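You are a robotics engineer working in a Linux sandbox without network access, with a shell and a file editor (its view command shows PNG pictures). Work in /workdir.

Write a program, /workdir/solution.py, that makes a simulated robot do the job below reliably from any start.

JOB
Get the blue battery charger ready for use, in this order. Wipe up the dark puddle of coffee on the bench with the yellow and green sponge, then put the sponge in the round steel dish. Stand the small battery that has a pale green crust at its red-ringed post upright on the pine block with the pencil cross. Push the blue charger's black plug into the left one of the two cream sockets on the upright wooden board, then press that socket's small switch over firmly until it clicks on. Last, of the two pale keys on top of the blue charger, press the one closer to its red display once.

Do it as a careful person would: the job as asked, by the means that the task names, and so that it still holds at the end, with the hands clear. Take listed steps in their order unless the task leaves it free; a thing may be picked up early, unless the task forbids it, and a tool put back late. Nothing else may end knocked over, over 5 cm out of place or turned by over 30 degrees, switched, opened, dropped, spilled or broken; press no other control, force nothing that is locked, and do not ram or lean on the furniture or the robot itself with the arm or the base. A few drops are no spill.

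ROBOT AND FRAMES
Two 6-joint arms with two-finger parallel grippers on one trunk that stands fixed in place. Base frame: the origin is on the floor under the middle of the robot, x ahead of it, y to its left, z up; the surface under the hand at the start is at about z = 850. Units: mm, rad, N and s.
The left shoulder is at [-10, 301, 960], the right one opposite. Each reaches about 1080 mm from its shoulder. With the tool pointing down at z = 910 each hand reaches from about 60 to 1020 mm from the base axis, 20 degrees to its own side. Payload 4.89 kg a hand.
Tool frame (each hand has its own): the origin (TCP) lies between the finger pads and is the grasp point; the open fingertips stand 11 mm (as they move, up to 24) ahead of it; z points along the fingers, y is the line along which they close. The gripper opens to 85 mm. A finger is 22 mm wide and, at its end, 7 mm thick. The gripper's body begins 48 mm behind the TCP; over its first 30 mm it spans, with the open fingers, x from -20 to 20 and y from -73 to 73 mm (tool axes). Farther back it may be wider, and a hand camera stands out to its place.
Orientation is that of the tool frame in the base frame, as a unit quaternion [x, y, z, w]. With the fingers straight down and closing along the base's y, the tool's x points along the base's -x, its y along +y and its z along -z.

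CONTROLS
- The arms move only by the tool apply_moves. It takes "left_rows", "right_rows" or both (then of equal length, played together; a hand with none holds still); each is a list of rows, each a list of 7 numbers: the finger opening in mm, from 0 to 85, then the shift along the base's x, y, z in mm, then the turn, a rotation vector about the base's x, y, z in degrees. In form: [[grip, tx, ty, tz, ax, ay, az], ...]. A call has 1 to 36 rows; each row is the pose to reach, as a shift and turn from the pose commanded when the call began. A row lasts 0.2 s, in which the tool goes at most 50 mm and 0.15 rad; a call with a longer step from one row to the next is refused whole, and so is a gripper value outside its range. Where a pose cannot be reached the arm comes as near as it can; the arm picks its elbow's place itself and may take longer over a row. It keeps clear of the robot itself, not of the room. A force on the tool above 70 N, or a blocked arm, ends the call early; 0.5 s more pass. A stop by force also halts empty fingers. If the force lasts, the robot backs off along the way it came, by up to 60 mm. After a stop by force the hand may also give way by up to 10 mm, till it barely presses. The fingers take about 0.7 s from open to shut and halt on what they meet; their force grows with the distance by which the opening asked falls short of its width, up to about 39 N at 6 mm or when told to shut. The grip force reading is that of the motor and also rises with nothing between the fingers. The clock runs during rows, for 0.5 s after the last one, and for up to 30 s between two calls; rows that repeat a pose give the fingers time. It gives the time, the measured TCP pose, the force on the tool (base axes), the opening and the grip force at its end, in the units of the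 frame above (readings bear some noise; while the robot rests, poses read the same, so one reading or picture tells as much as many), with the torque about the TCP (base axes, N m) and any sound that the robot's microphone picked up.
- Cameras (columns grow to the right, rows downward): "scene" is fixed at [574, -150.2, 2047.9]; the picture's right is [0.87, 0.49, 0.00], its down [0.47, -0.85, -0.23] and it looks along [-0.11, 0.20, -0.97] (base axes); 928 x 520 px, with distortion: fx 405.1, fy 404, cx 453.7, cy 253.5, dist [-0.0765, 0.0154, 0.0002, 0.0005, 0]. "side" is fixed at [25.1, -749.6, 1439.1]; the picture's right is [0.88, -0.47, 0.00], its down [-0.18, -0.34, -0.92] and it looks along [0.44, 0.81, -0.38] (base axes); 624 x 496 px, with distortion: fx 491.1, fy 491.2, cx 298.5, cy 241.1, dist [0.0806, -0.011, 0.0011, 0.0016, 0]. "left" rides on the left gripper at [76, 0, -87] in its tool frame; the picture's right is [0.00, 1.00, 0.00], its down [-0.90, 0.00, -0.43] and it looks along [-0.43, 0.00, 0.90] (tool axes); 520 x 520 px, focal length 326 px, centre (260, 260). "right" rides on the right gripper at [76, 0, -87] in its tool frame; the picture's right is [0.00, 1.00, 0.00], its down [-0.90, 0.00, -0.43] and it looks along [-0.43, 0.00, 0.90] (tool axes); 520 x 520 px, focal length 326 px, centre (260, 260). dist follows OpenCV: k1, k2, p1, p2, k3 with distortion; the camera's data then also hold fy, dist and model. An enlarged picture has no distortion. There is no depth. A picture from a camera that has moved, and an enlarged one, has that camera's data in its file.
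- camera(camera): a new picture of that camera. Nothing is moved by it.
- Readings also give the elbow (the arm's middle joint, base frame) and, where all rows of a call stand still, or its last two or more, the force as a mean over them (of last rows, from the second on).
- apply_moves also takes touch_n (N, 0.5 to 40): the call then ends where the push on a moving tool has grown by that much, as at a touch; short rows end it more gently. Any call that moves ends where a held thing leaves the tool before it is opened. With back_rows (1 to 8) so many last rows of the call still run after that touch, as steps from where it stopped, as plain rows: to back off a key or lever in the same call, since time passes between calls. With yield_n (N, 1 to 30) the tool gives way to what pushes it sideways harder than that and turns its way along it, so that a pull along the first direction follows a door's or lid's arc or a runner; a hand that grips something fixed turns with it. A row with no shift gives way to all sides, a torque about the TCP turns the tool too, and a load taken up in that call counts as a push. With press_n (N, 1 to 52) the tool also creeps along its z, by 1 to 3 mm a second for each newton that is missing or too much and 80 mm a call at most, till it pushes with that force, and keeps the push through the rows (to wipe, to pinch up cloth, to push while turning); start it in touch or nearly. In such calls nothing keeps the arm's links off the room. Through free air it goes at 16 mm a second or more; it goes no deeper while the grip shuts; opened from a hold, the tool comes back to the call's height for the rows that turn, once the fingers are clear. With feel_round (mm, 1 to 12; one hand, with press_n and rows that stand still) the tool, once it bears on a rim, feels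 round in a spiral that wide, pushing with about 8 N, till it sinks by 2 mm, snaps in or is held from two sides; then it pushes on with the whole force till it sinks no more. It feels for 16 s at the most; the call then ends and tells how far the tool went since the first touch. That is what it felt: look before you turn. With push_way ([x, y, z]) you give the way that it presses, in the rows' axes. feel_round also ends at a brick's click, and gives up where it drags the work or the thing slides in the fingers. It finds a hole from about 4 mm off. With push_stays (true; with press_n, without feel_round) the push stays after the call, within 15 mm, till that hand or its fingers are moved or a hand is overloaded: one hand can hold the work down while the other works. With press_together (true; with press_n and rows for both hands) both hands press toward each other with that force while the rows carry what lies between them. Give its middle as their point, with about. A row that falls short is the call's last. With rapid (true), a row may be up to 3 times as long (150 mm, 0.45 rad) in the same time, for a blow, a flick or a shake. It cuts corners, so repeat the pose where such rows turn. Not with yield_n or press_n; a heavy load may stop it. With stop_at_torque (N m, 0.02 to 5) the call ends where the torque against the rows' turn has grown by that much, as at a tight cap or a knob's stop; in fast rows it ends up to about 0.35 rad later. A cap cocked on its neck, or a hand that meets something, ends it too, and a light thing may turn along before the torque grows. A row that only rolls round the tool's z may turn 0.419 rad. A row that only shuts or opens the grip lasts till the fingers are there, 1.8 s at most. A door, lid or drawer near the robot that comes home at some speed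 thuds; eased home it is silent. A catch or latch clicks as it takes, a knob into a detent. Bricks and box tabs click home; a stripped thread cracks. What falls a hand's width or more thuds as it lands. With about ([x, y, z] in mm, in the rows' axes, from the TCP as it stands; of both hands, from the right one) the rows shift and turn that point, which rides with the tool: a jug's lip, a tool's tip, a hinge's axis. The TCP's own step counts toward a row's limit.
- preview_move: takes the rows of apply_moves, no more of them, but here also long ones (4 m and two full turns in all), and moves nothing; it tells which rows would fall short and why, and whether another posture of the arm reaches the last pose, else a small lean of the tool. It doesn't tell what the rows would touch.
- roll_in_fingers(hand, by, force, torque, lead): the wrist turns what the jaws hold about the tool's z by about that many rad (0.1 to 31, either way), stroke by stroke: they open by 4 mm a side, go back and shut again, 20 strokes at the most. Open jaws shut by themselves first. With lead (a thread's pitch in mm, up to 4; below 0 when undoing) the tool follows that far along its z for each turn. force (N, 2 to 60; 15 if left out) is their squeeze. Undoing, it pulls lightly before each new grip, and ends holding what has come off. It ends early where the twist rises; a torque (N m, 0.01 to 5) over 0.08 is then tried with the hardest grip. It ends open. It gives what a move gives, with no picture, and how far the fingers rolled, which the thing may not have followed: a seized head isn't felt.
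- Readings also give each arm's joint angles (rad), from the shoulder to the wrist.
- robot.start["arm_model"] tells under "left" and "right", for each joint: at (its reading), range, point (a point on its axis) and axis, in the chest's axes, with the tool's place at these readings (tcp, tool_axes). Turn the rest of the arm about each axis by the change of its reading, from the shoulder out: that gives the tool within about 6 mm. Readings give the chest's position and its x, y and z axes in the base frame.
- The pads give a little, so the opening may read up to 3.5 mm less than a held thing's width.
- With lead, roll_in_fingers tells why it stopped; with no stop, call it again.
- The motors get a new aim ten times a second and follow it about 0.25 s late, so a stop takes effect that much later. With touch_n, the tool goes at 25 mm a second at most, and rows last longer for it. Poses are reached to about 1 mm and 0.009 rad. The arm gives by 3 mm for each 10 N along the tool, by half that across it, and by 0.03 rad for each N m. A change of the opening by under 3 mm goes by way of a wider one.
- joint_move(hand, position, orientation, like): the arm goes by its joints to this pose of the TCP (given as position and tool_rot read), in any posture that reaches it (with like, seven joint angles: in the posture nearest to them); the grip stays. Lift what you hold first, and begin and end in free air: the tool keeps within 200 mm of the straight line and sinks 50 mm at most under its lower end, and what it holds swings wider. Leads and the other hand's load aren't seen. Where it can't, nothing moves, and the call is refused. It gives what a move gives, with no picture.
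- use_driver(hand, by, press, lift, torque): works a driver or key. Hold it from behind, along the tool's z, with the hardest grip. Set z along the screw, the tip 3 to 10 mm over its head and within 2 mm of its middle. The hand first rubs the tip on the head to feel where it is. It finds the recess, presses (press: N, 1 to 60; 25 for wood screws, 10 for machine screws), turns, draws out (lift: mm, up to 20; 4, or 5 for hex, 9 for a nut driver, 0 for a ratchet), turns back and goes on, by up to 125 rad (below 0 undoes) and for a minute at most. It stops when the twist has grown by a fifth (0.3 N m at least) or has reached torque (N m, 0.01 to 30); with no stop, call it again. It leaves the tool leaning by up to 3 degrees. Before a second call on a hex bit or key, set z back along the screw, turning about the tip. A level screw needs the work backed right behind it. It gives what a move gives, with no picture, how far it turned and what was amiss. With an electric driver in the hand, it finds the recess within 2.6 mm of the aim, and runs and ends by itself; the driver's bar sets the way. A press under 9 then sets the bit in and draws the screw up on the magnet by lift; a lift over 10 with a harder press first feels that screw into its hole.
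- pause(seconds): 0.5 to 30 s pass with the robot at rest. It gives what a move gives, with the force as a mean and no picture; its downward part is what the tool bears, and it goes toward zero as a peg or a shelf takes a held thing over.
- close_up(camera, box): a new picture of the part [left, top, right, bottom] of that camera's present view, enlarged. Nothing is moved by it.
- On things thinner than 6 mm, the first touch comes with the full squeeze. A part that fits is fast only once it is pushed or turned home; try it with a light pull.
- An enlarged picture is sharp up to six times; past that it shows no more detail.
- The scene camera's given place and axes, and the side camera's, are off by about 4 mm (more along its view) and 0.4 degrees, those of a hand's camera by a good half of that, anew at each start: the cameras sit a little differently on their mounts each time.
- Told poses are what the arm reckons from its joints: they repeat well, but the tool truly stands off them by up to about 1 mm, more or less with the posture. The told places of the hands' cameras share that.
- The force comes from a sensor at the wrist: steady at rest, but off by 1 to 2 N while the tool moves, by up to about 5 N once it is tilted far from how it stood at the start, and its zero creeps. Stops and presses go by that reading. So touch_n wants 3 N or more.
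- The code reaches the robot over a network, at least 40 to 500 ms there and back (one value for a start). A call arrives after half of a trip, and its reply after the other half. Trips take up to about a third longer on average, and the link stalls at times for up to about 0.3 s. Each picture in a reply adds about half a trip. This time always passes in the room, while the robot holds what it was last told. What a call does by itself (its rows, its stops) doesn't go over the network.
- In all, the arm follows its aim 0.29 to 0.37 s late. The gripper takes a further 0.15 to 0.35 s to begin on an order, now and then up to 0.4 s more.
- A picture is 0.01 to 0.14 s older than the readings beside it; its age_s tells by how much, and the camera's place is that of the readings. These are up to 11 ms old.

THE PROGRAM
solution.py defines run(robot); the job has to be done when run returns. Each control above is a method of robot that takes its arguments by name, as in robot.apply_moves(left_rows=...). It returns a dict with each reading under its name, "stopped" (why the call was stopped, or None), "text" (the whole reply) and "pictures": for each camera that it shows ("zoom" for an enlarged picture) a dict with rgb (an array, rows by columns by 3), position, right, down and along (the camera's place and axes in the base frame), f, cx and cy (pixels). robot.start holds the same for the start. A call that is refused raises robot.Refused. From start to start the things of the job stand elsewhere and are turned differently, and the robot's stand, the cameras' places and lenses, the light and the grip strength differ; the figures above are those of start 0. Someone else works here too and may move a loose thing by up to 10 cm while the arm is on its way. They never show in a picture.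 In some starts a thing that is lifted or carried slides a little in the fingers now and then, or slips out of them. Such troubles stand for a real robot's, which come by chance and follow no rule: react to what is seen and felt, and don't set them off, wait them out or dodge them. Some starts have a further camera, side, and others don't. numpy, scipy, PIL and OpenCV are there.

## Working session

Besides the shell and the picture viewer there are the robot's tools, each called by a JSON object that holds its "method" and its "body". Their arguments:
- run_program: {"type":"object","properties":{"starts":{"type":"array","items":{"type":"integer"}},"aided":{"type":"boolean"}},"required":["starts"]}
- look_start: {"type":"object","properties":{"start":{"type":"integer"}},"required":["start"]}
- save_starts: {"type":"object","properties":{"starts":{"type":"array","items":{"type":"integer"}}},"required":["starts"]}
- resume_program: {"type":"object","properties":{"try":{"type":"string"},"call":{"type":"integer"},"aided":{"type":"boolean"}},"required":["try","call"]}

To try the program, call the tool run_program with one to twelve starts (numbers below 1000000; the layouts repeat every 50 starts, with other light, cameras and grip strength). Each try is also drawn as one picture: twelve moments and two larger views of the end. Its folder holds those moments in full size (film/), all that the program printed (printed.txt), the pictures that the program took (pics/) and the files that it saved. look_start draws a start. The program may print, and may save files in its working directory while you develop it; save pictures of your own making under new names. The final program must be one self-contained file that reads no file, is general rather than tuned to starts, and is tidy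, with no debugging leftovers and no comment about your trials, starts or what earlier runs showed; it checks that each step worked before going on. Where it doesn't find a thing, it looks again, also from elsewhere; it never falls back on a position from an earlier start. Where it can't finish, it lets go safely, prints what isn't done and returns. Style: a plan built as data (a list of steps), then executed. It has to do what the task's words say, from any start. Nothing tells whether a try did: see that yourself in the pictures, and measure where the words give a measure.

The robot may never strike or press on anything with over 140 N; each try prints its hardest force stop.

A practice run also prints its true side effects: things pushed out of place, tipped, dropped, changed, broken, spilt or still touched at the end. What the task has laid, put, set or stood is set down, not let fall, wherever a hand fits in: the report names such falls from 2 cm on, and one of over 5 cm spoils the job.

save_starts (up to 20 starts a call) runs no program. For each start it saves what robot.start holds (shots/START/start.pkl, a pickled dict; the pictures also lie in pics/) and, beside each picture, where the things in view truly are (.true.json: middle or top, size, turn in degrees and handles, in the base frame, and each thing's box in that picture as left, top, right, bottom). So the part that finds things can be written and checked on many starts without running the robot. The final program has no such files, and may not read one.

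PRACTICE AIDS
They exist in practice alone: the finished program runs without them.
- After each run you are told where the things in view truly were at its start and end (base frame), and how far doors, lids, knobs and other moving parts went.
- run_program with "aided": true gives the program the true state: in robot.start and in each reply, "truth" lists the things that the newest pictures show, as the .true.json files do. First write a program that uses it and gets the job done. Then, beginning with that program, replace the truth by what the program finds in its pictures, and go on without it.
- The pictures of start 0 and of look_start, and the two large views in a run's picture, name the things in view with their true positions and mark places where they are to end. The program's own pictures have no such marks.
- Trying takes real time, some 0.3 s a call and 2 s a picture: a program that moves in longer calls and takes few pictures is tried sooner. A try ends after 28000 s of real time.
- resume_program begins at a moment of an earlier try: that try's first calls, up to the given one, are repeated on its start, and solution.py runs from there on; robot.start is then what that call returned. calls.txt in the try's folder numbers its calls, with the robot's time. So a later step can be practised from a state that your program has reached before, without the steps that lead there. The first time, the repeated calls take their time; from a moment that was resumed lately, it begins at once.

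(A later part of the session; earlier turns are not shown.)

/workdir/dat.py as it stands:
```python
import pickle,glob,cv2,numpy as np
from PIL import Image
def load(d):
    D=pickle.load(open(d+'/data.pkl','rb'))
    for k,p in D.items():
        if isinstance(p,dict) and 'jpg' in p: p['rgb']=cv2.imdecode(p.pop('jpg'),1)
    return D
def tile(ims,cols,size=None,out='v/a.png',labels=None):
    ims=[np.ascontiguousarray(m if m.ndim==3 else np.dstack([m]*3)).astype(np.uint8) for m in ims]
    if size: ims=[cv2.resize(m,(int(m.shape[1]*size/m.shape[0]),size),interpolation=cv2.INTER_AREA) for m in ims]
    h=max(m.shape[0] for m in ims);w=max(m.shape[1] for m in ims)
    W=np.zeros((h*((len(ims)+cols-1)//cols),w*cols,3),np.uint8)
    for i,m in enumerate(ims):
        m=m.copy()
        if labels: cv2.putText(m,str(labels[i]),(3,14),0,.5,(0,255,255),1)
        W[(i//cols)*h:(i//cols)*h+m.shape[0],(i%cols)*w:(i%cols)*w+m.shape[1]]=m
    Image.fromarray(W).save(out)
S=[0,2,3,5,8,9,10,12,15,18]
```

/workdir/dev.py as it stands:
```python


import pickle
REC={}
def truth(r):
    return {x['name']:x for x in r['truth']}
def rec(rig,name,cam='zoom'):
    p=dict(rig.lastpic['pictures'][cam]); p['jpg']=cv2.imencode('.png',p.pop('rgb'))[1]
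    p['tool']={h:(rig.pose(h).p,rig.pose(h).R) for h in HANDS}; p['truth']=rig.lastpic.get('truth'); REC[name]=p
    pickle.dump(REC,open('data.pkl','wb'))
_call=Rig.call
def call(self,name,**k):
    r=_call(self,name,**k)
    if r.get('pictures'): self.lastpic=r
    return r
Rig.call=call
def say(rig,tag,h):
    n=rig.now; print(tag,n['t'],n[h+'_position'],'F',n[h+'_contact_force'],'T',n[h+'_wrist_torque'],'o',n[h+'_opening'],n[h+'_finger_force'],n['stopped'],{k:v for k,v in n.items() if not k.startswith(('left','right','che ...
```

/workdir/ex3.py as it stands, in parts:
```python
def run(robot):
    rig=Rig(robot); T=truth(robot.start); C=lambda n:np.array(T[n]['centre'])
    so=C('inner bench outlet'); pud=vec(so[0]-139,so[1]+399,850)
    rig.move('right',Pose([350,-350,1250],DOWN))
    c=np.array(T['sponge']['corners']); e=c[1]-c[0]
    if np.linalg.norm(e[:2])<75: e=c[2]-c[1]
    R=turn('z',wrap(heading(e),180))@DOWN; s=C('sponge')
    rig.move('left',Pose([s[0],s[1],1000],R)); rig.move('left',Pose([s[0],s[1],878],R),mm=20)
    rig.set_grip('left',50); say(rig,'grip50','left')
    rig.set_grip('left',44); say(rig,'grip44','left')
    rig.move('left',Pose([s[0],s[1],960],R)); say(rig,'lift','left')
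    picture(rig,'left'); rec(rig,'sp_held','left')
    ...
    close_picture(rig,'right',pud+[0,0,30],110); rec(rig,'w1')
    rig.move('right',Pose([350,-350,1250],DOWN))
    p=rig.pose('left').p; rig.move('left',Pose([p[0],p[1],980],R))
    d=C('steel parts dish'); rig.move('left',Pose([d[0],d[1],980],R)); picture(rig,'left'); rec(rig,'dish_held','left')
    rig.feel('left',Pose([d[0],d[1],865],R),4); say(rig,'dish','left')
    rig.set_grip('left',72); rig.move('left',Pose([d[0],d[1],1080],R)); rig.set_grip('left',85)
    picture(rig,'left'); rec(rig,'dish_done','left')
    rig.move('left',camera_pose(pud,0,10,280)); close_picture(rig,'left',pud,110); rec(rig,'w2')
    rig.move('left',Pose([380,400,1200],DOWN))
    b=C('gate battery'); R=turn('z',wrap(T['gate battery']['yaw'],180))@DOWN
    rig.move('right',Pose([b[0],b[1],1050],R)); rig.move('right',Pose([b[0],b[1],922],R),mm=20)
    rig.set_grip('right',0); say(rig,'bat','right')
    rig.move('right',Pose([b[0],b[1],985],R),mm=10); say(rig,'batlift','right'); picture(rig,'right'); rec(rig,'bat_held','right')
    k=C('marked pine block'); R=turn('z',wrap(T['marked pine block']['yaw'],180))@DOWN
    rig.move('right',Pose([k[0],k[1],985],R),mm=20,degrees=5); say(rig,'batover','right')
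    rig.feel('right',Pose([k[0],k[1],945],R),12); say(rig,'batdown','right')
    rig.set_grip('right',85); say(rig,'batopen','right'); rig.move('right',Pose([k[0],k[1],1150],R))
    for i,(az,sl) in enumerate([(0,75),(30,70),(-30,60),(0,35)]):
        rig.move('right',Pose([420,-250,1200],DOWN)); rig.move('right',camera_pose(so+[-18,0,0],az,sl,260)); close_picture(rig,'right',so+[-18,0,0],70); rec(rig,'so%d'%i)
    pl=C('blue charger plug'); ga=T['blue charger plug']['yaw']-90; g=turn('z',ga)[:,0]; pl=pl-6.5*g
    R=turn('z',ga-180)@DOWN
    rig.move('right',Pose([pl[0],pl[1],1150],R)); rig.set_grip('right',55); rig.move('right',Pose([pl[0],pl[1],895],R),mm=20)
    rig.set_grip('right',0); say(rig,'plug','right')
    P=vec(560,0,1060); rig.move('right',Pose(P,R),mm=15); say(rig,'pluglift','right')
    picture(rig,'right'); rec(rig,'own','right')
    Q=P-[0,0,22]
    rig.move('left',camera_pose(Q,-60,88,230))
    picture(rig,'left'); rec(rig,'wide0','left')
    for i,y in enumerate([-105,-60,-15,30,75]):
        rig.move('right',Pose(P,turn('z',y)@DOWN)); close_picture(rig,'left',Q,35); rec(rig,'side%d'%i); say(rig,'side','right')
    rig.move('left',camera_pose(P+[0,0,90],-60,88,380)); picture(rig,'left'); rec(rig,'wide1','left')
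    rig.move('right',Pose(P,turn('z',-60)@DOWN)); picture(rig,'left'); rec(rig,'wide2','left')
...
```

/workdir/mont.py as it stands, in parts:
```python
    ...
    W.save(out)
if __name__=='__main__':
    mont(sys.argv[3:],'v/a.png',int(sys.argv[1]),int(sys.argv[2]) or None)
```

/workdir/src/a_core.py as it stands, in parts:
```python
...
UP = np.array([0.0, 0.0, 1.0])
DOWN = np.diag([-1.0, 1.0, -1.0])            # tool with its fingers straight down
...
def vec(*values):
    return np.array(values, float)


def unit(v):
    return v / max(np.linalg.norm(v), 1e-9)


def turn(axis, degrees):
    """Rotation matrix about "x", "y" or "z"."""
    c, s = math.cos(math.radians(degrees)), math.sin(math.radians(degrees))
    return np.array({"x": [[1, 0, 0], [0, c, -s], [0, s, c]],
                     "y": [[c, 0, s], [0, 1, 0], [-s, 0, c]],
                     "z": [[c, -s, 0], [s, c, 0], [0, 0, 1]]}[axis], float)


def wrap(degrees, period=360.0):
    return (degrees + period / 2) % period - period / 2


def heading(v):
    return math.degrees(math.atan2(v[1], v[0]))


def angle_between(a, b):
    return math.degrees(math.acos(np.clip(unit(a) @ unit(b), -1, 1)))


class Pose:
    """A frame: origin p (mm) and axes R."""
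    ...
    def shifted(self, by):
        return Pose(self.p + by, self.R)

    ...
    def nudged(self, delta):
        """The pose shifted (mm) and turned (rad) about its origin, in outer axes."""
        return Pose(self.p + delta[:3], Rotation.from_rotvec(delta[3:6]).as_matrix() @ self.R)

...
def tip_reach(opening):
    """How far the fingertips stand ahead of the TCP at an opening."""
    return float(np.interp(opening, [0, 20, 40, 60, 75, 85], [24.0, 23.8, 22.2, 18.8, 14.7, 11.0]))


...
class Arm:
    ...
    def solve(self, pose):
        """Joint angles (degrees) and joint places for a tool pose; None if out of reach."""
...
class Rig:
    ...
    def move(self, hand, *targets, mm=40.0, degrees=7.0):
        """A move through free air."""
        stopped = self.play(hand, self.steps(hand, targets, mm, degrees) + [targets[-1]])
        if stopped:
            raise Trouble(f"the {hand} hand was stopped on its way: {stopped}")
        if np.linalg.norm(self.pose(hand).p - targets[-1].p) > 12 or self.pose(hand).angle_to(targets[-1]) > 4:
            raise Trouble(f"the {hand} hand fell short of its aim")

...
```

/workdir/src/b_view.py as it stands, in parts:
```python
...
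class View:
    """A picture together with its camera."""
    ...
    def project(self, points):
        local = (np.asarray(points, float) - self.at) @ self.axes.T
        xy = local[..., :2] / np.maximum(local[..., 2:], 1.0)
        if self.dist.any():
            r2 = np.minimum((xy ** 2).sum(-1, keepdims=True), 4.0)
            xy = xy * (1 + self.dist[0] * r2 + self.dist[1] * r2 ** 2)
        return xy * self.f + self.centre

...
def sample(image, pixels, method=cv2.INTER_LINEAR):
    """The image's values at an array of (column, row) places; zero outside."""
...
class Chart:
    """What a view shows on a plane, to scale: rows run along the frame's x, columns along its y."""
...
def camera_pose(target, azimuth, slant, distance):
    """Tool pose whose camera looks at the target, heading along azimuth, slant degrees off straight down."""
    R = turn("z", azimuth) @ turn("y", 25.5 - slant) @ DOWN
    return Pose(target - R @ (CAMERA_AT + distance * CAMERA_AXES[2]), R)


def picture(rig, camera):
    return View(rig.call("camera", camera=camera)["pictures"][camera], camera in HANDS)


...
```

View /workdir/v/a.png

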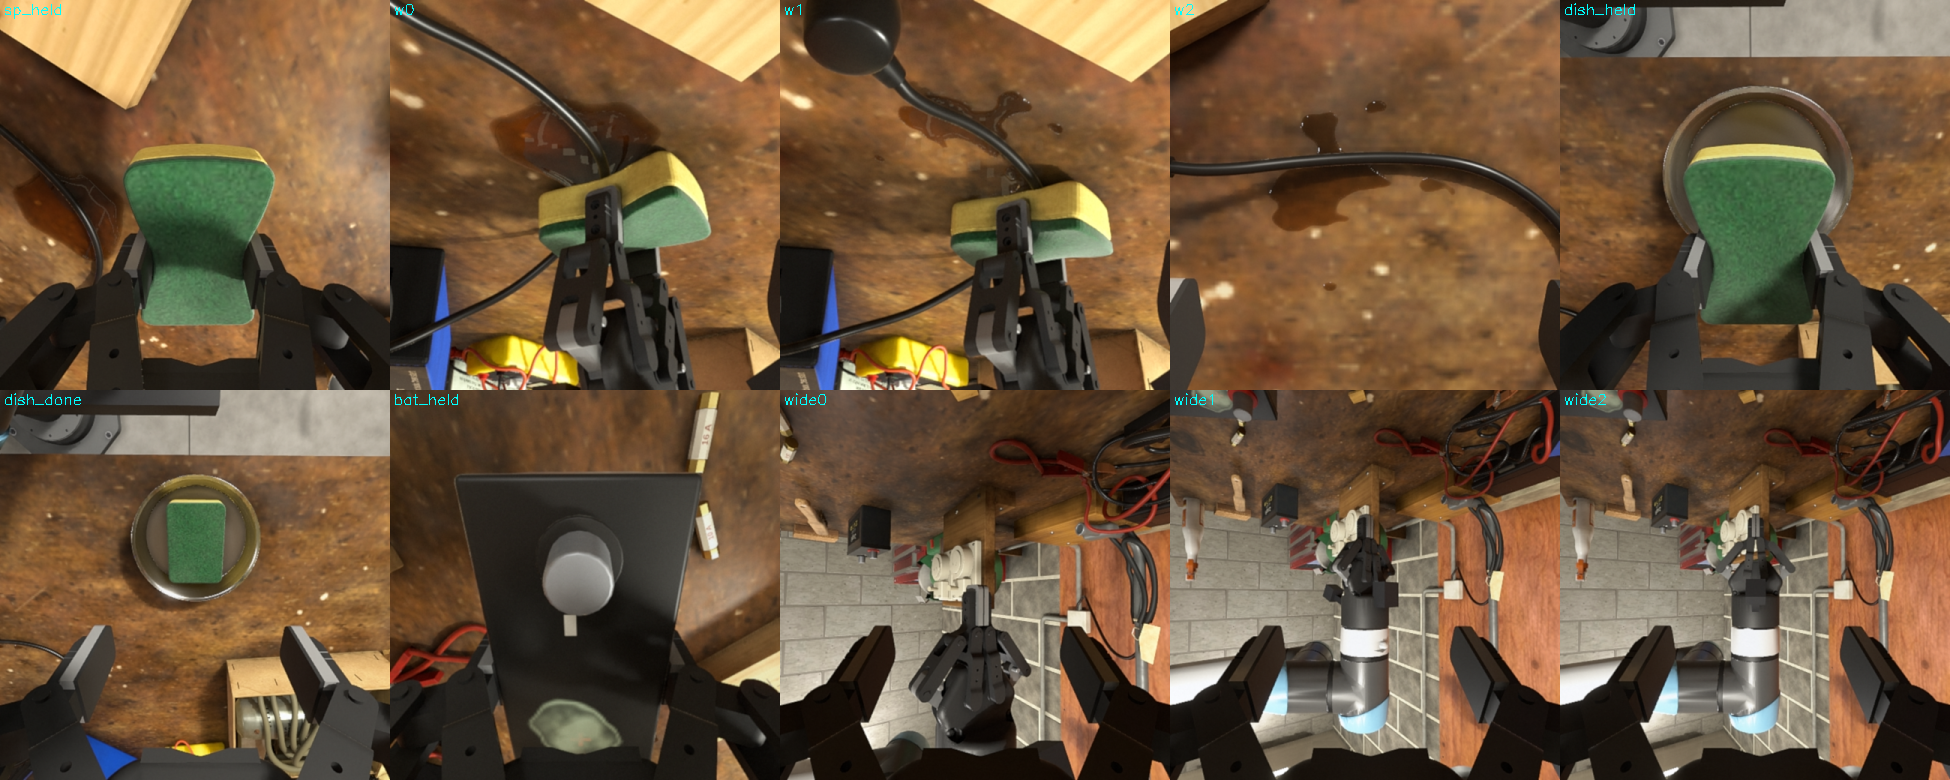

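```bash
cd /workdir
python3 - <<'E'
s=open('ex3.py').read()
a=s.index("    rig.move('right',Pose([350");b=s.index("    pl=C('blue charger plug')")
s=s[:a]+"    rig.move('left',Pose([380,400,1200],DOWN))\n"+s[b:]
s=s.replace("P=vec(560,0,1060)","P=vec(540,60,1060)")
s+='''    rig.move('left',Pose([380,420,1200],DOWN))
    rig.move('right',Pose(P,turn('z',90)@DOWN)); rig.move('right',Pose(P,turn('z',30)@DOWN))
    rig.move('left',camera_pose(P+[0,0,90],-60,88,300)); picture(rig,'left'); rec(rig,'wide3','left')
'''
open('ex4.py','w').write(s)
E
cat src/a_core.py src/b_view.py dev.py ex4.py > solution.py
```

```text
(no output)
```

{"method": "run_program", "body": {"starts": [8], "aided": true}}

```text
start 8: the program ran to its end; ended at 72 s after 32 calls; force stops 0; side effects: blue plug is still touched; sponge was laid on the spill, not wiped over it; picture: runs/005_start8/film.png
truly, at the start (base frame, mm): sponge middle [394.0, 221.0, 866.0]; steel parts dish middle [315.0, 524.0, 871.0], turned 143.0 degrees; gate battery middle [496.0, -120.0, 897.0], turned -104.0 degrees; marked pine block middle [332.0, 61.0, 867.0], turned -154.0 degrees; blue charger plug middle [498.0, 4.0, 871.0], turned 176.0 degrees; inner bench outlet middle [648.0, -200.0, 1003.0], turned -90.0 degrees; inner bench outlet switch middle [625.0, -195.0, 1033.0], turned to 0.0 degrees (shut 0.0, open 48.0); rate key middle [781.0, 324.0, 940.0], slid to -0.0 (shut 0.0, open 2.0); outer bench outlet switch middle [625.0, -295.0, 1033.0], turned to 0.0 degrees (shut 0.0, open 48.0)
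truly, at the end (base frame, mm): sponge middle [394.0, 221.0, 866.0]; steel parts dish middle [315.0, 524.0, 871.0], turned 143.0 degrees; gate battery middle [496.0, -120.0, 897.0], turned -104.0 degrees; marked pine block middle [331.0, 62.0, 867.0], turned -153.0 degrees; blue charger plug middle [535.0, 57.0, 1036.0], turned -60.0 degrees; inner bench outlet middle [648.0, -200.0, 1003.0], turned -90.0 degrees; inner bench outlet switch middle [625.0, -195.0, 1033.0], turned to 0.0 degrees (shut 0.0, open 48.0); rate key middle [781.0, 324.0, 940.0], slid to -0.0 (shut 0.0, open 2.0); blue charger mains cord middle [578.0, 59.0, 915.0]; wood chip middle [543.0, 5.0, 852.0], turned -120.0 degrees; blue charger black clamp lever middle [723.0, 90.0, 857.0], turned to -0.0 degrees (shut 0.0, open 28.0); blue charger red lead middle [770.0, 16.0, 890.0]; blue charger black clamp middle [740.0, 112.0, 858.0], turned 110.0 degrees; blue charger red clamp lever middle [738.0, -18.0, 859.0], turned to -0.0 degrees (shut 0.0, open 28.0); blue charger red clamp middle [759.0, -36.0, 859.0], turned 18.0 degrees; cartridge fuse middle [384.0, -120.0, 857.0], turned -80.0 degrees
truly, parts that move: inner bench outlet switch turns from 0 (shut) to 48 (open) degrees: 0 at the start, 0 to 0 on the way, 0 at the end; rate key slides from 0 (shut) to 2 (open) mm: -0 at the start, -0 to -0 on the way, -0 at the end; outer bench outlet switch turns from 0 (shut) to 48 (open) degrees: 0 at the start, 0 to 0 on the way, 0 at the end; blue charger red clamp lever turns from 0 (shut) to 28 (open) degrees: -0 at the start, -0 to -0 on the way, -0 at the end; blue charger black clamp lever turns from 0 (shut) to 28 (open) degrees: -0 at the start, -0 to -0 on the way, -0 at the end; start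 key slides from 0 (shut) to 2 (open) mm: -0 at the start, -0 to -0 on the way, -0 at the end
plug 14.9 [497.4, -2.3, 895.0] F [0.0, 0.5, 0.2] T [-0.06, 0.04, 0.01] o 35.5 41.2 None {}
pluglift 18.9 [540.2, 59.9, 1060.4] F [-0.4, -0.2, -1.9] T [-0.03, -0.02, 0.02] o 35.5 40.8 None {}
side 24.6 [539.9, 60.2, 1059.7] F [-0.4, -0.5, -1.4] T [0.0, -0.01, 0.02] o 35.5 41.0 None {}
side 27.6 [539.9, 59.8, 1059.6] F [-0.3, -0.2, -0.9] T [-0.04, -0.08, -0.03] o 35.5 41.2 None {}
side 30.5 [540.4, 59.7, 1060.1] F [0.3, -0.7, -1.7] T [0.06, -0.01, -0.05] o 35.5 40.7 None {}
side 33.4 [539.6, 60.4, 1060.6] F [0.2, -0.1, -1.3] T [0.01, -0.06, -0.05] o 35.5 41.2 None {}
side 36.4 [540.4, 60.0, 1059.5] F [0.5, 0.2, -0.9] T [0.03, 0.0, -0.03] o 35.5 41.3 None {}
```

```bash
cd /workdir; python3 -c "
from dat import *
D=load('runs/005_start8')
N=['side0','side1','side2','side3','side4','front','own','wide3']
tile([D[n]['rgb'] for n in N],4,480,labels=N)
"
```

```text
(no output)
```

View /workdir/v/a.png

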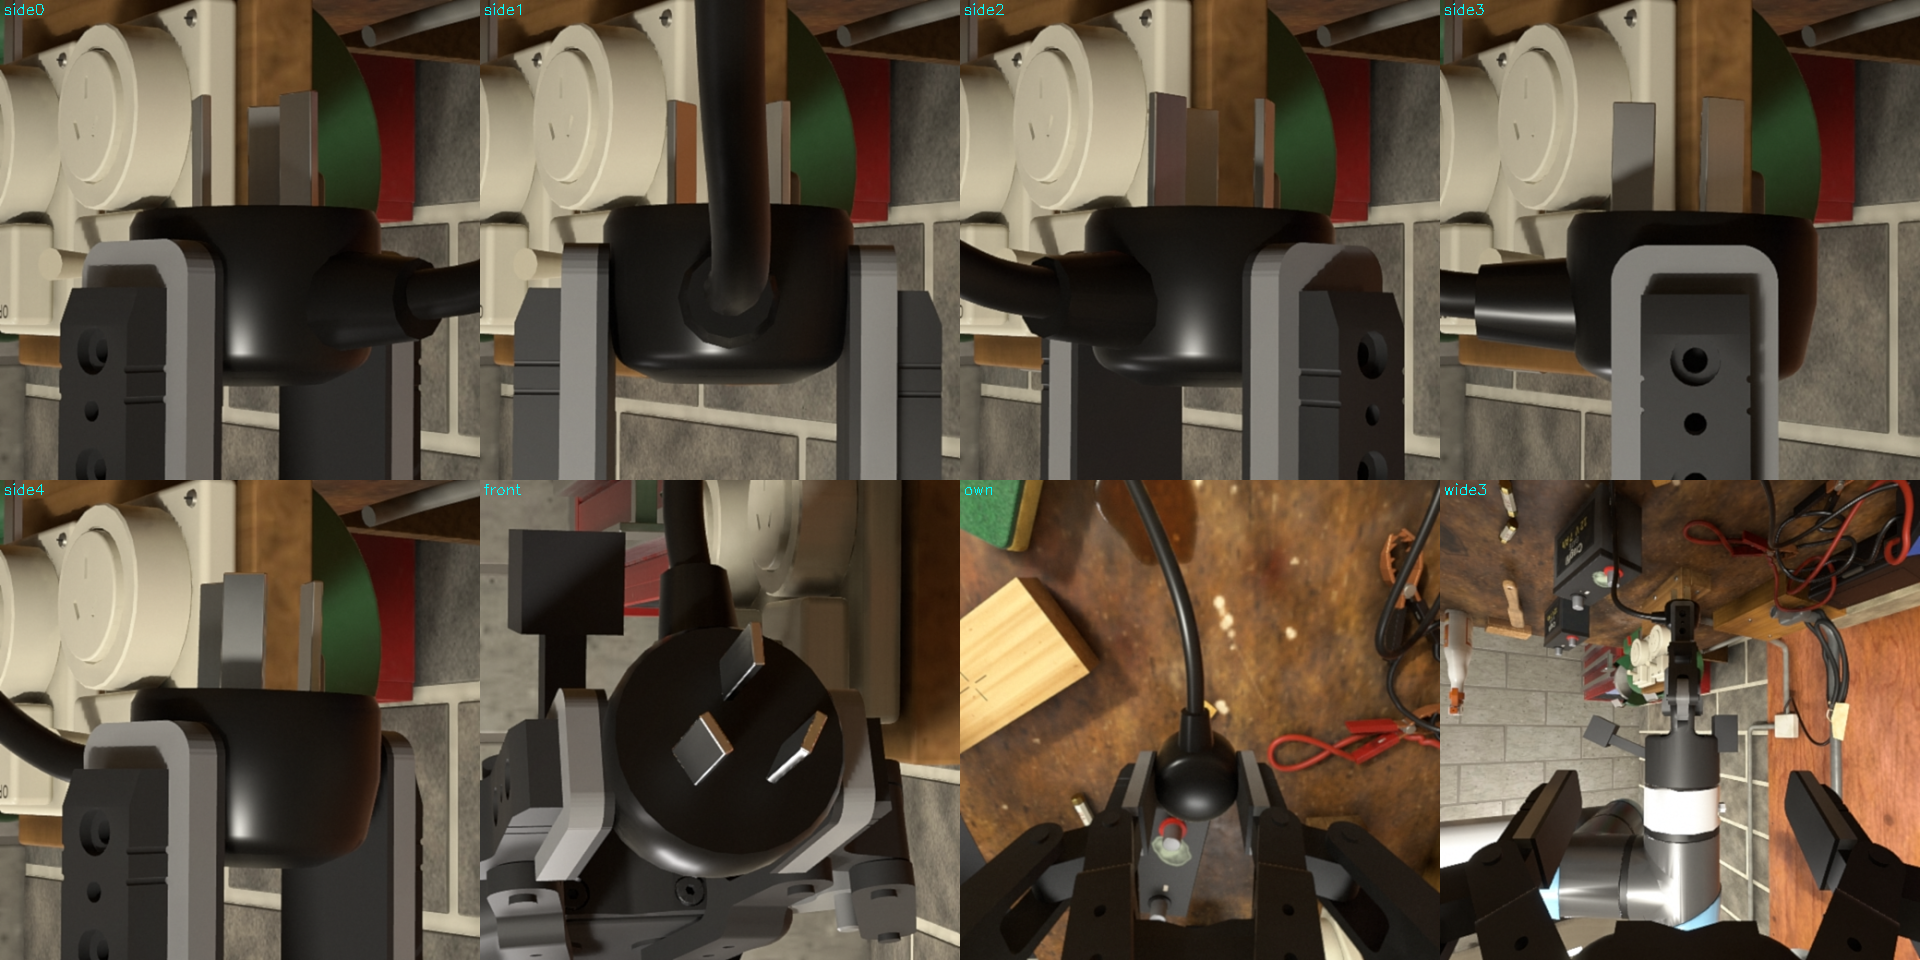

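```bash
cd /workdir; cat > t2.py <<'E'
exec(open('src/a_core.py').read()+open('src/b_view.py').read())
from dat import *
def grid(c,step,gain=1.6):
    im=np.clip(255*(c.rgb/255)**(1/gain),0,255).astype(np.uint8).copy()
    for k in range(-400,400,step):
        r=int(round((k+c.half[0])/c.mm)); q=int(round((k+c.half[1])/c.mm))
        if 0<=r<im.shape[0]: im[r]=im[r]*.6+np.array([0,100,0]); cv2.putText(im,str(k),(0,r),0,.4,(0,255,255),1)
        if 0<=q<im.shape[1]: im[:,q]=im[:,q]*.6+np.array([0,100,0]); cv2.putText(im,str(k),(q,10),0,.4,(0,255,255),1)
    return im
if __name__=='__main__':
    D=load('runs/005_start8'); ims=[]
    for n,half,mm,st,z0 in(('side3',32,0.1,5,20),('side1',32,.1,5,20),('wide3',192,.6,30,-120)):
        p=D[n]; v=View(p); T=Pose(*p['tool']['right'])
        ax=np.array([[0,1,0],[0,0,1],[1,0,0.]]) if n!='side1' else np.array([[0,0,-1],[0,1,0],[1,0,0.]])
        c=Chart(v,T@Pose([0,0,z0],ax),half,mm); ims.append(grid(c,st))
    D=load('runs/004_start8')
    so=vec(648,-200,1003); A=np.array([[0,0,-1],[0,-1,0],[-1,0,0.]])
    for n in('so0','so1'):
        c=Chart(View(D[n]),Pose(so+[-18,0,0],A),64,.2); ims.append(grid(c,10,0.5))
    c=Chart(View(D['so3']),Pose(so+[-18,0,30]),64,.2); ims.append(grid(c,10,0.5))
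    tile(ims,3)
E
python3 t2.py
```

```text
(no output)
```

View /workdir/v/a.png

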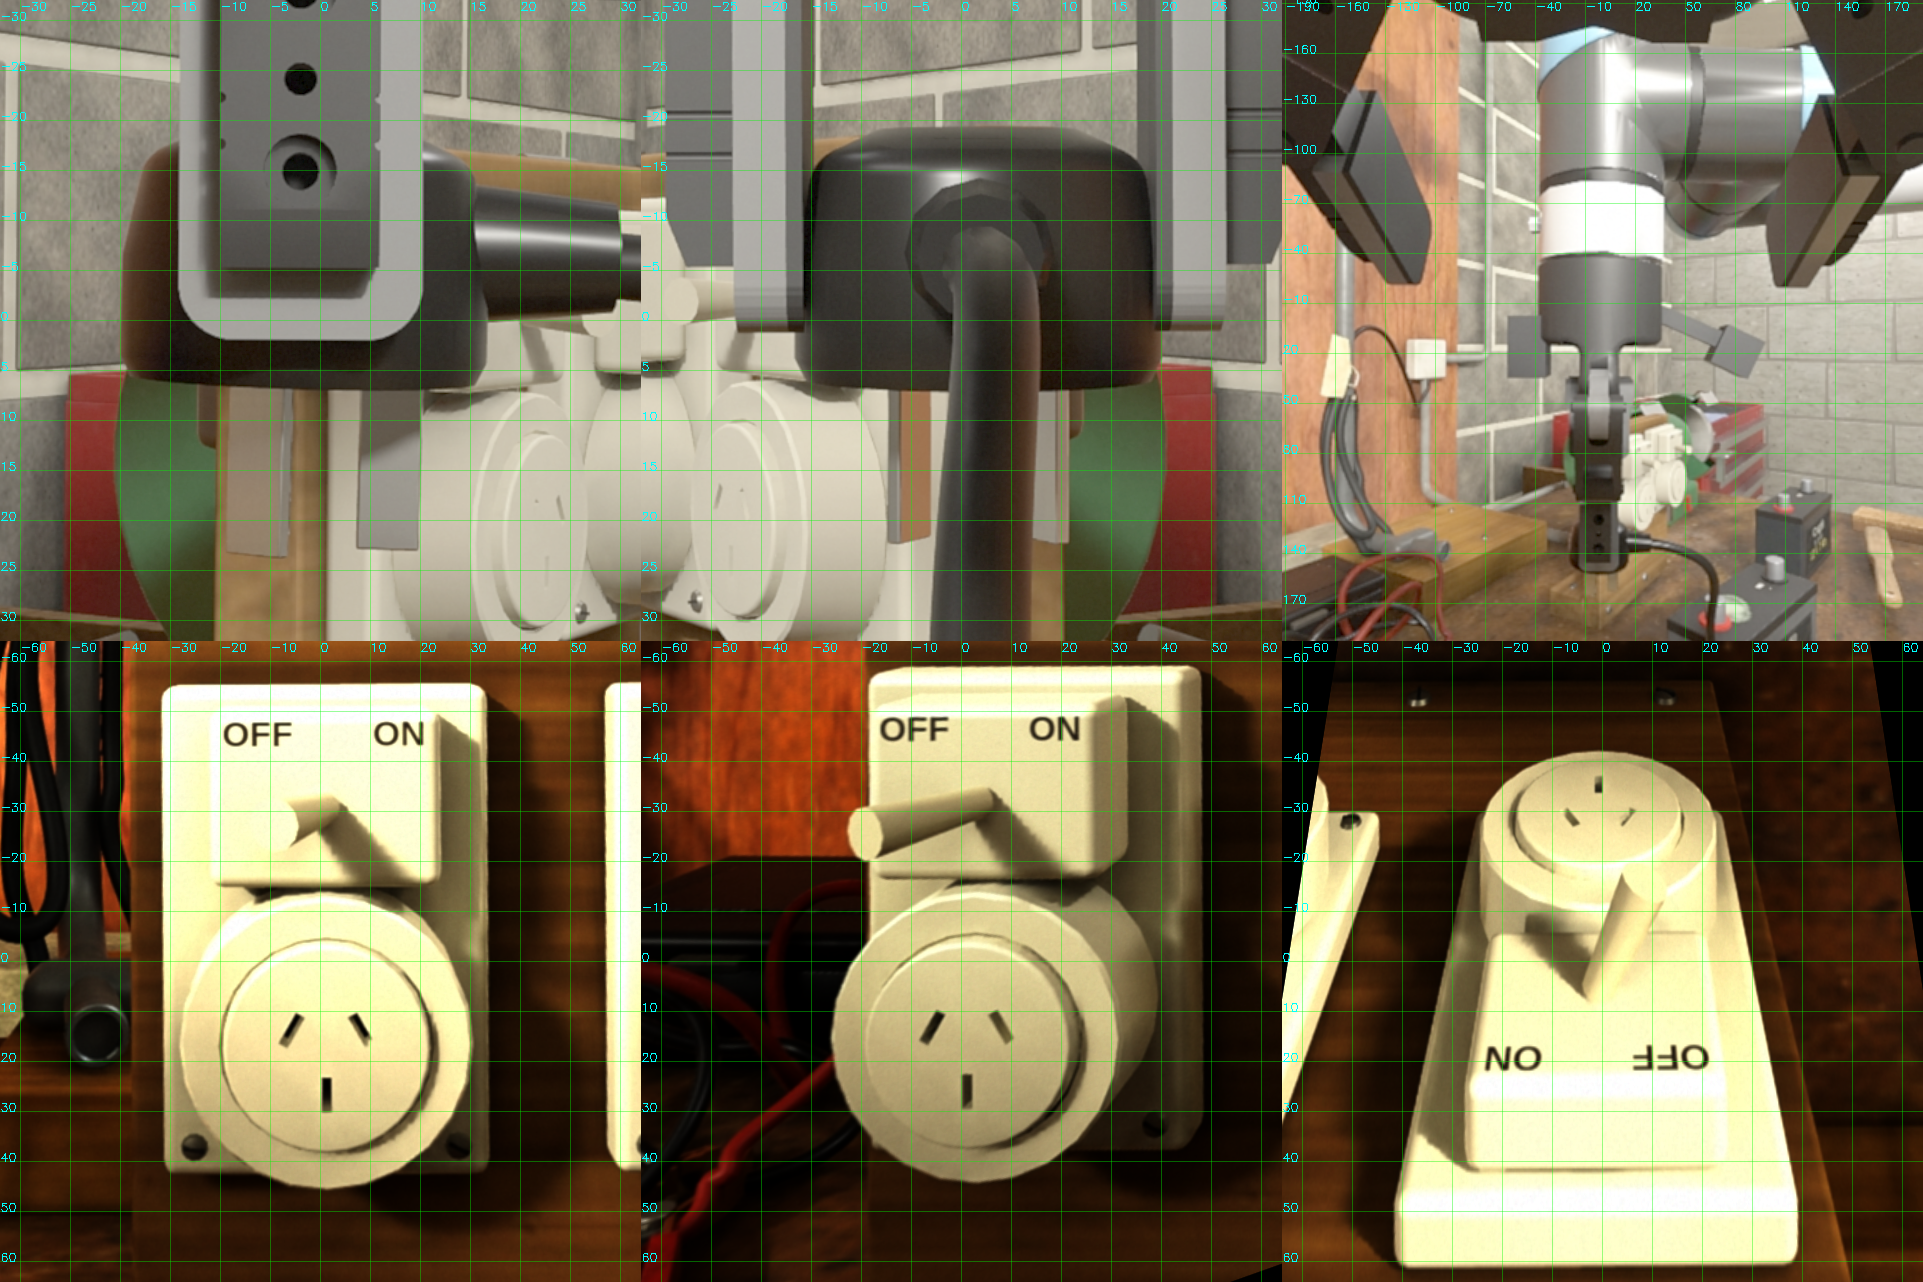

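```bash
cd /workdir
cat > src/d_plug.py <<'E'


# ---------------------------------------------------------------- the plug's shape and pose
# Plug frame: origin in the middle of its face, z along the pins, x toward the sleeve of the lead.

PLUG_MIDDLE = vec(0, 0, -12.6)
PIN_LENGTH = 16.5
PINS = ((9.2, 0.0, 0.0), (-3.8, 6.8, 30.0), (-3.8, -6.8, -30.0))     # x, y, turn


def ring(radius, count=48):
    angles = np.arange(count) * 2 * np.pi / count
    return radius * np.stack([np.cos(angles), np.sin(angles)], 1)


def corners(low, high):
    return np.array([[x, y, z] for x in (low[0], high[0]) for y in (low[1], high[1]) for z in (low[2], high[2])], float)


def plug_parts(profile=((0, 17.3), (1.5, 18.3), (6, 18.3), (19.5, 16.8), (22, 15.6), (23.3, 13.5), (25.2, 7.0)),
               sleeve=((16, 6.7), (32, 5.0))):
    """The plug as convex parts: body, sleeve and three pins."""
    body = np.vstack([np.c_[ring(radius), np.full(48, -depth)] for depth, radius in profile])
    cone = np.vstack([np.c_[np.full(24, x), ring(radius, 24)] for x, radius in sleeve]) + PLUG_MIDDLE
    blade = corners((-3.15, -0.78, 0), (3.15, 0.78, PIN_LENGTH))
    return [body, cone] + [Pose((x, y, 0), turn("z", angle))(blade) for x, y, angle in PINS]


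PLUG_PARTS = plug_parts()
LEAD_START = np.vstack([np.c_[np.full(12, x), ring(radius, 12)] for x, radius in ((30, 4.0), (44, 5.0))]) + PLUG_MIDDLE


def finger_parts(tool, opening):
    """Both fingers as convex parts in the base frame."""
    reach = tip_reach(opening)
    return [tool(corners((-11.5, side * (opening / 2 - 0.3), -60), (11.5, side * (opening / 2 + 14), reach + 0.5)))
            for side in (-1, 1)]


def inside_hull(pixels, hull, margin):
    edge = np.roll(hull, -1, 0) - hull
    outward = np.stack([edge[:, 1], -edge[:, 0]], 1) / np.maximum(np.linalg.norm(edge, axis=1), 1e-6)[:, None]
    return (pixels @ outward.T - (hull * outward).sum(1)).max(1) < margin


def plug_outline(view, plug, blockers, with_pins):
    """Points of the plug's visible outline (plug frame), their outward normals in the picture, and their part."""
    scale = view.scale(plug.p)
    hulls, orders = [], []
    for solid in [plug(part) for part in PLUG_PARTS + [LEAD_START]] + blockers:
        pixels = view.project(solid)
        orders.append(cv2.convexHull(pixels.astype(np.float32), returnPoints=False)[:, 0])
        hulls.append(pixels[orders[-1]])
    points, normals, labels = [], [], []
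    for index in range(len(PLUG_PARTS) if with_pins else 2):
        hull, solid = hulls[index], PLUG_PARTS[index][orders[index]]
        edge = np.roll(hull, -1, 0) - hull
        length = np.maximum(np.linalg.norm(edge, axis=1), 1e-6)
        begin = np.r_[0, np.cumsum(length)]
        along = np.arange(0.3 * scale, begin[-1], scale * (1.4 if index == 0 else 1.0))
        k = np.searchsorted(begin, along, side="right") - 1
        share = ((along - begin[k]) / length[k])[:, None]
        pixels = hull[k] + share * edge[k]
        keep = sample(view.clear, pixels, cv2.INTER_NEAREST) > 0
        for other, cover in enumerate(hulls):
            if other != index:
                keep &= ~inside_hull(pixels, cover, 0.5 * scale)
        points.append((solid[k] + share * (np.roll(solid, -1, 0)[k] - solid[k]))[keep])
        normals.append((np.stack([edge[k, 1], -edge[k, 0]], 1) / length[k, None])[keep])
        labels.append(np.full(keep.sum(), index))
    return np.vstack(points), np.vstack(normals), np.concatenate(labels)


def edge_offsets(tones, pixels, normals, reach, signs):
    """For each point, how far along its normal (pixels) the clearest edge lies, and how clear it is.

    A sign of 1 asks for an edge that is brighter outside, -1 for one that is darker, 0 for either."""
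    steps = np.arange(-reach - 1, reach + 1.01, 0.5)
    sideways = normals[:, ::-1] * [1, -1]
    line = pixels[:, None] + steps[None, :, None] * normals[:, None]
    profile = sum(sample(tones, line + s * sideways[:, None], cv2.INTER_LINEAR) for s in (-1.5, 0, 1.5)) / 3
    slope = (profile[:, 4:] - profile[:, :-4]).reshape(len(pixels), len(steps) - 4, -1)
    steps = steps[2:-2]
    size = np.linalg.norm(slope, axis=2) / math.sqrt(slope.shape[2])
    size = np.where(signs[:, None] * slope[..., :2].sum(2) < 0, 0, size)
    best = np.clip((np.sqrt(size) * np.exp(-0.5 * (steps / (0.9 * reach)) ** 2)).argmax(1), 1, len(steps) - 2)
    before, peak, after = (size[np.arange(len(pixels)), best + d] for d in (-1, 0, 1))
    refine = np.clip(0.5 * (before - after) / np.minimum(before - 2 * peak + after, -1e-6), -1, 1)
    return steps[best] + 0.5 * refine, peak


def log_tones(view, blur=1.0):
    return cv2.GaussianBlur(np.log(view.rgb.astype(np.float32) + 25), (0, 0), blur)


class PlugFit:
    """Fits the plug's outline to several views; each view may be off by a little (its slack, mm)."""

    def __init__(self, views, blockers=(), slack=None):
        self.views, self.blockers = views, list(blockers)
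        self.tones = [log_tones(view) for view in views]
        self.slack = slack or [1.5] * len(views)

    def measure(self, index, plug, offset, reach, with_pins):
        view = self.views[index]
        seen = plug.shifted(offset @ view.axes[:2])
        points, normals, labels = plug_outline(view, seen, self.blockers, with_pins)
        scale = view.scale(plug.p)
        if len(points) == 0:
            return np.zeros((0, 3)), np.zeros((0, 3)), np.zeros(0), np.zeros(0), labels
        gaps, clarity = edge_offsets(self.tones[index], view.project(seen(points)), normals, max(reach * scale, 3.0),
                                     (labels < 2).astype(float))
        rays = seen(points) - view.at
        depth = rays @ view.axes[2]
        across = normals @ view.axes[:2]
        across = across - view.axes[2] * ((across * rays).sum(1) / depth)[:, None]
        return points @ plug.R.T, across, gaps * depth / view.f[0], np.clip((clarity - 0.03) / 0.12, 0, 1), labels

    def refine(self, plug, reaches, offsets=None):
        count = len(self.views)
        offsets = np.zeros((count, 2)) if offsets is None else offsets.copy()
        for reach in reaches:
            rows, gaps, weights = [], [], []
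            for index, view in enumerate(self.views):
                arms, across, gap, weight, labels = self.measure(index, plug, offsets[index], reach, reach < 1.3)
                row = np.zeros((len(gap), 6 + 2 * count))
                row[:, :6] = np.c_[across, np.cross(arms, across)]
                row[:, 6 + 2 * index:8 + 2 * index] = across @ view.axes[:2].T
                rows.append(row), gaps.append(gap), weights.append(weight * np.where(labels < 2, 1, 0.6))
            rows, gaps, weights = np.vstack(rows), np.concatenate(gaps), np.concatenate(weights)
            noise = max(0.2 * reach, 0.12)
            stiffness = np.r_[[1 / 8.0 ** 2] * 3, [1 / 0.15 ** 2] * 3, np.repeat(self.slack, 2) ** -2.0]
            pull = np.r_[np.zeros(6), -offsets.ravel()] * stiffness
            step = np.zeros(rows.shape[1])
            for width in (3.0, 1.5, 1.0, 1.0):
                w = 0.25 * weights / (1 + ((gaps - rows @ step) / (width * noise)) ** 2) / noise ** 2
                step = np.linalg.solve((rows.T * w) @ rows + np.diag(stiffness), (rows.T * w) @ gaps + pull)
            plug, offsets = plug.nudged(step), offsets + step[6:].reshape(count, 2)
        return plug, offsets

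    def match(self, plug, offsets):
        """The share of the outline that lies on edges: of the body, the sleeve and the pins."""
        hits, labels = [], []
        for index in range(len(self.views)):
            _, _, gaps, weights, label = self.measure(index, plug, offsets[index], 1.2, True)
            hits.append(weights * np.exp(-0.5 * (gaps / 0.3) ** 2)), labels.append(np.minimum(label, 2))
        hits, labels = np.concatenate(hits), np.concatenate(labels)
        return np.array([(hits[labels == part].sum() + prior) / ((labels == part).sum() + 10)
                         for part, prior in enumerate((0, 3, 4))])

    def best(self, guesses, keep=4):
        """The best fitting pose from any of the guesses, and how well it matches (0 to 1)."""
        def rated(found):
            return [(float(self.match(*f) @ [0.65, 0.2, 0.15]), k, f) for k, f in enumerate(found)]
        rough = sorted(rated([self.refine(guess, (4.0, 3.0, 2.0, 1.5)) for guess in guesses]), reverse=True)
        fine = rated([self.refine(f[0], (1.5, 1.5, 1.2, 1.0, 0.8, 0.8), f[1]) for _, _, f in rough[:keep]])
        score, _, (plug, self.offsets) = max(fine)
        return plug, score


def blackness(rgb, bench):
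    """Where a picture shows something black or dark grey rather than the wood, whose colour is given."""
    warmth = (rgb[..., 0] - rgb[..., 2]) / max(bench[0] - bench[2], 20.0)
    return (warmth < 0.1 + 0.12 * np.clip(rgb[..., 2] / bench[2], 0.8, 2)) & (rgb[..., 0] < 0.85 * bench[0])


def wood_colour(rgb):
    """The typical colour of the brown pixels."""
    pixels = rgb.reshape(-1, 3).astype(np.float32)[::7]
    brown = pixels[(pixels[:, 0] > 1.4 * pixels[:, 2] + 6) & (pixels[:, 1] > 0.45 * pixels[:, 0])]
    return np.median(brown, 0) if len(brown) > 50 else vec(120, 78, 42)


def fill_glints(mask, largest):
    holes, count = ndimage.label(~mask)
    return mask | (np.bincount(holes.ravel(), minlength=count + 1) < largest)[holes]


def black_depth(view, point):
    """For each pixel, how deep (mm) it lies within something black."""
    scale = view.scale(point)
    rgb = cv2.GaussianBlur(view.rgb.astype(np.float32), (0, 0), 0.3 * scale)
    mask = cv2.morphologyEx(blackness(rgb, wood_colour(rgb)).astype(np.uint8), cv2.MORPH_CLOSE, disc(0.8 * scale))
    mask = fill_glints(mask > 0, 250 * scale ** 2) & (view.clear > 0)
    return cv2.distanceTransform(np.pad(mask, 1).astype(np.uint8), cv2.DIST_L2, 5)[1:-1, 1:-1] / scale


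def disc(radius):
    size = 2 * max(int(round(radius)), 1) + 1
    return cv2.getStructuringElement(cv2.MORPH_ELLIPSE, (size, size))


def plug_guesses(views, near):
    """Poses to begin the fit from: the body's middle and the sleeve's way as seen, in any roll."""
    depths = [black_depth(view, near) for view in views]

    def agreement(points, cap):
        return sum(np.minimum(sample(depth, view.project(points)), cap) for view, depth in zip(views, depths))
    span = np.arange(-30, 31, 1.5)
    grid = near + np.stack(np.meshgrid(span, span, span), -1).reshape(-1, 3)
    middle = grid[agreement(grid, 18.0).argmax()]
    ways = np.array([turn("z", a) @ turn("y", e)[:, 0] for a in range(0, 360, 5) for e in range(-60, 46, 7)])
    way = ways[agreement(middle + ways[:, None] * np.arange(23, 36, 3)[:, None], 4.0).sum(1).argmax()]
    side = unit(np.cross(-UP, way))
    upright = np.stack([way, side, np.cross(way, side)], 1)
    return [Pose(middle, upright @ turn("x", roll)) @ Pose(-PLUG_MIDDLE) for roll in range(-180, 180, 24)]
E
cat > t3.py <<'E'
exec(''.join(open(f'src/{n}.py').read() for n in('a_core','b_view','d_plug')))
from dat import *
import time
def draw(v,plug,off=np.zeros(2),blk=[]):
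    im=np.clip(255*(v.rgb/255)**0.7,0,255).astype(np.uint8).copy(); P=plug.shifted(off@v.axes[:2])
    pts,n,l=plug_outline(v,P,list(blk),True)
    for u in v.project(P(pts)): cv2.circle(im,(int(round(u[0])),int(round(u[1]))),2,(0,255,0),-1)
    return im
def cmp(plug,t):
    c=plug([6.9,0,-4.5]); return np.round(c-t['centre'],1),'yaw',round(wrap(heading(plug.R[:,0])+90),1),round(wrap(heading(-plug.R[:,1])-180),1),t['yaw'],'tilt',round(angle_between(plug.R[:,2],-UP),1),t['tilt']
if __name__=='__main__':
    ims=[]
    for s in S:
        D=load(f'runs/003_start{s}'); t=D['truth']['blue charger plug']
        V=[View(D['plug%d'%i],True) for i in range(4) if (s,i) not in((0,1),(8,2),(8,3))]
        t0=time.time(); G=plug_guesses(V,np.array(t['centre'])+[5,-8,6]); F=PlugFit(V); plug,sc=F.best(G)
        print(s,*cmp(plug,t),round(sc,2),F.match(plug,F.offsets).round(2),'off',np.abs(F.offsets).max().round(1),round(time.time()-t0,1))
        if s in(2,5,12,15): ims+=[draw(v,plug,o)[60:460,60:460] for v,o in zip(V,F.offsets)]
    tile(ims,8,240)
E
python3 t3.py
```

```text
0 [-1.9 -1.9  8.3] yaw -7.9 173.4 -9.0 tilt 16.8 12 0.55 [0.59 0.58 0.38] off 2.1 0.9
2 [-7.7  8.1 11.4] yaw -158.5 6.8 135.0 tilt 46.0 23 0.28 [0.39 0.12 0.04] off 2.6 1.1
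3 [ -0.  -11.9   5. ] yaw 55.4 7.2 165.0 tilt 111.6 10 0.27 [0.33 0.25 0.04] off 1.4 1.1
5 [2.9 6.2 6.3] yaw -107.4 49.2 -62.0 tilt 55.9 58 0.47 [0.61 0.13 0.35] off 0.8 1.1
8 [ 6.5 -5.8  0.3] yaw 51.3 174.1 176.0 tilt 73.0 0 0.34 [0.38 0.23 0.29] off 0.3 0.5
9 [0.7 1.4 4.9] yaw 148.2 -29.6 150.0 tilt 16.9 17 0.67 [0.67 0.78 0.5 ] off 1.8 1.1
10 [11.5  3.3  7.2] yaw 72.7 70.8 -17.0 tilt 141.2 29 0.32 [0.44 0.12 0.07] off 2.3 1.1
12 [11.5 -4.4 -7. ] yaw 41.5 -139.4 -91.0 tilt 32.4 33 0.49 [0.65 0.06 0.39] off 2.2 1.2
15 [ 8.  -0.3 -2.3] yaw 105.1 -151.3 -130.0 tilt 83.5 64 0.28 [0.33 0.24 0.13] off 1.6 1.1
18 [ 8.6  1.7 -2.4] yaw 82.7 -125.4 -51.0 tilt 54.9 56 0.52 [0.67 0.14 0.37] off 2.2 1.1
```

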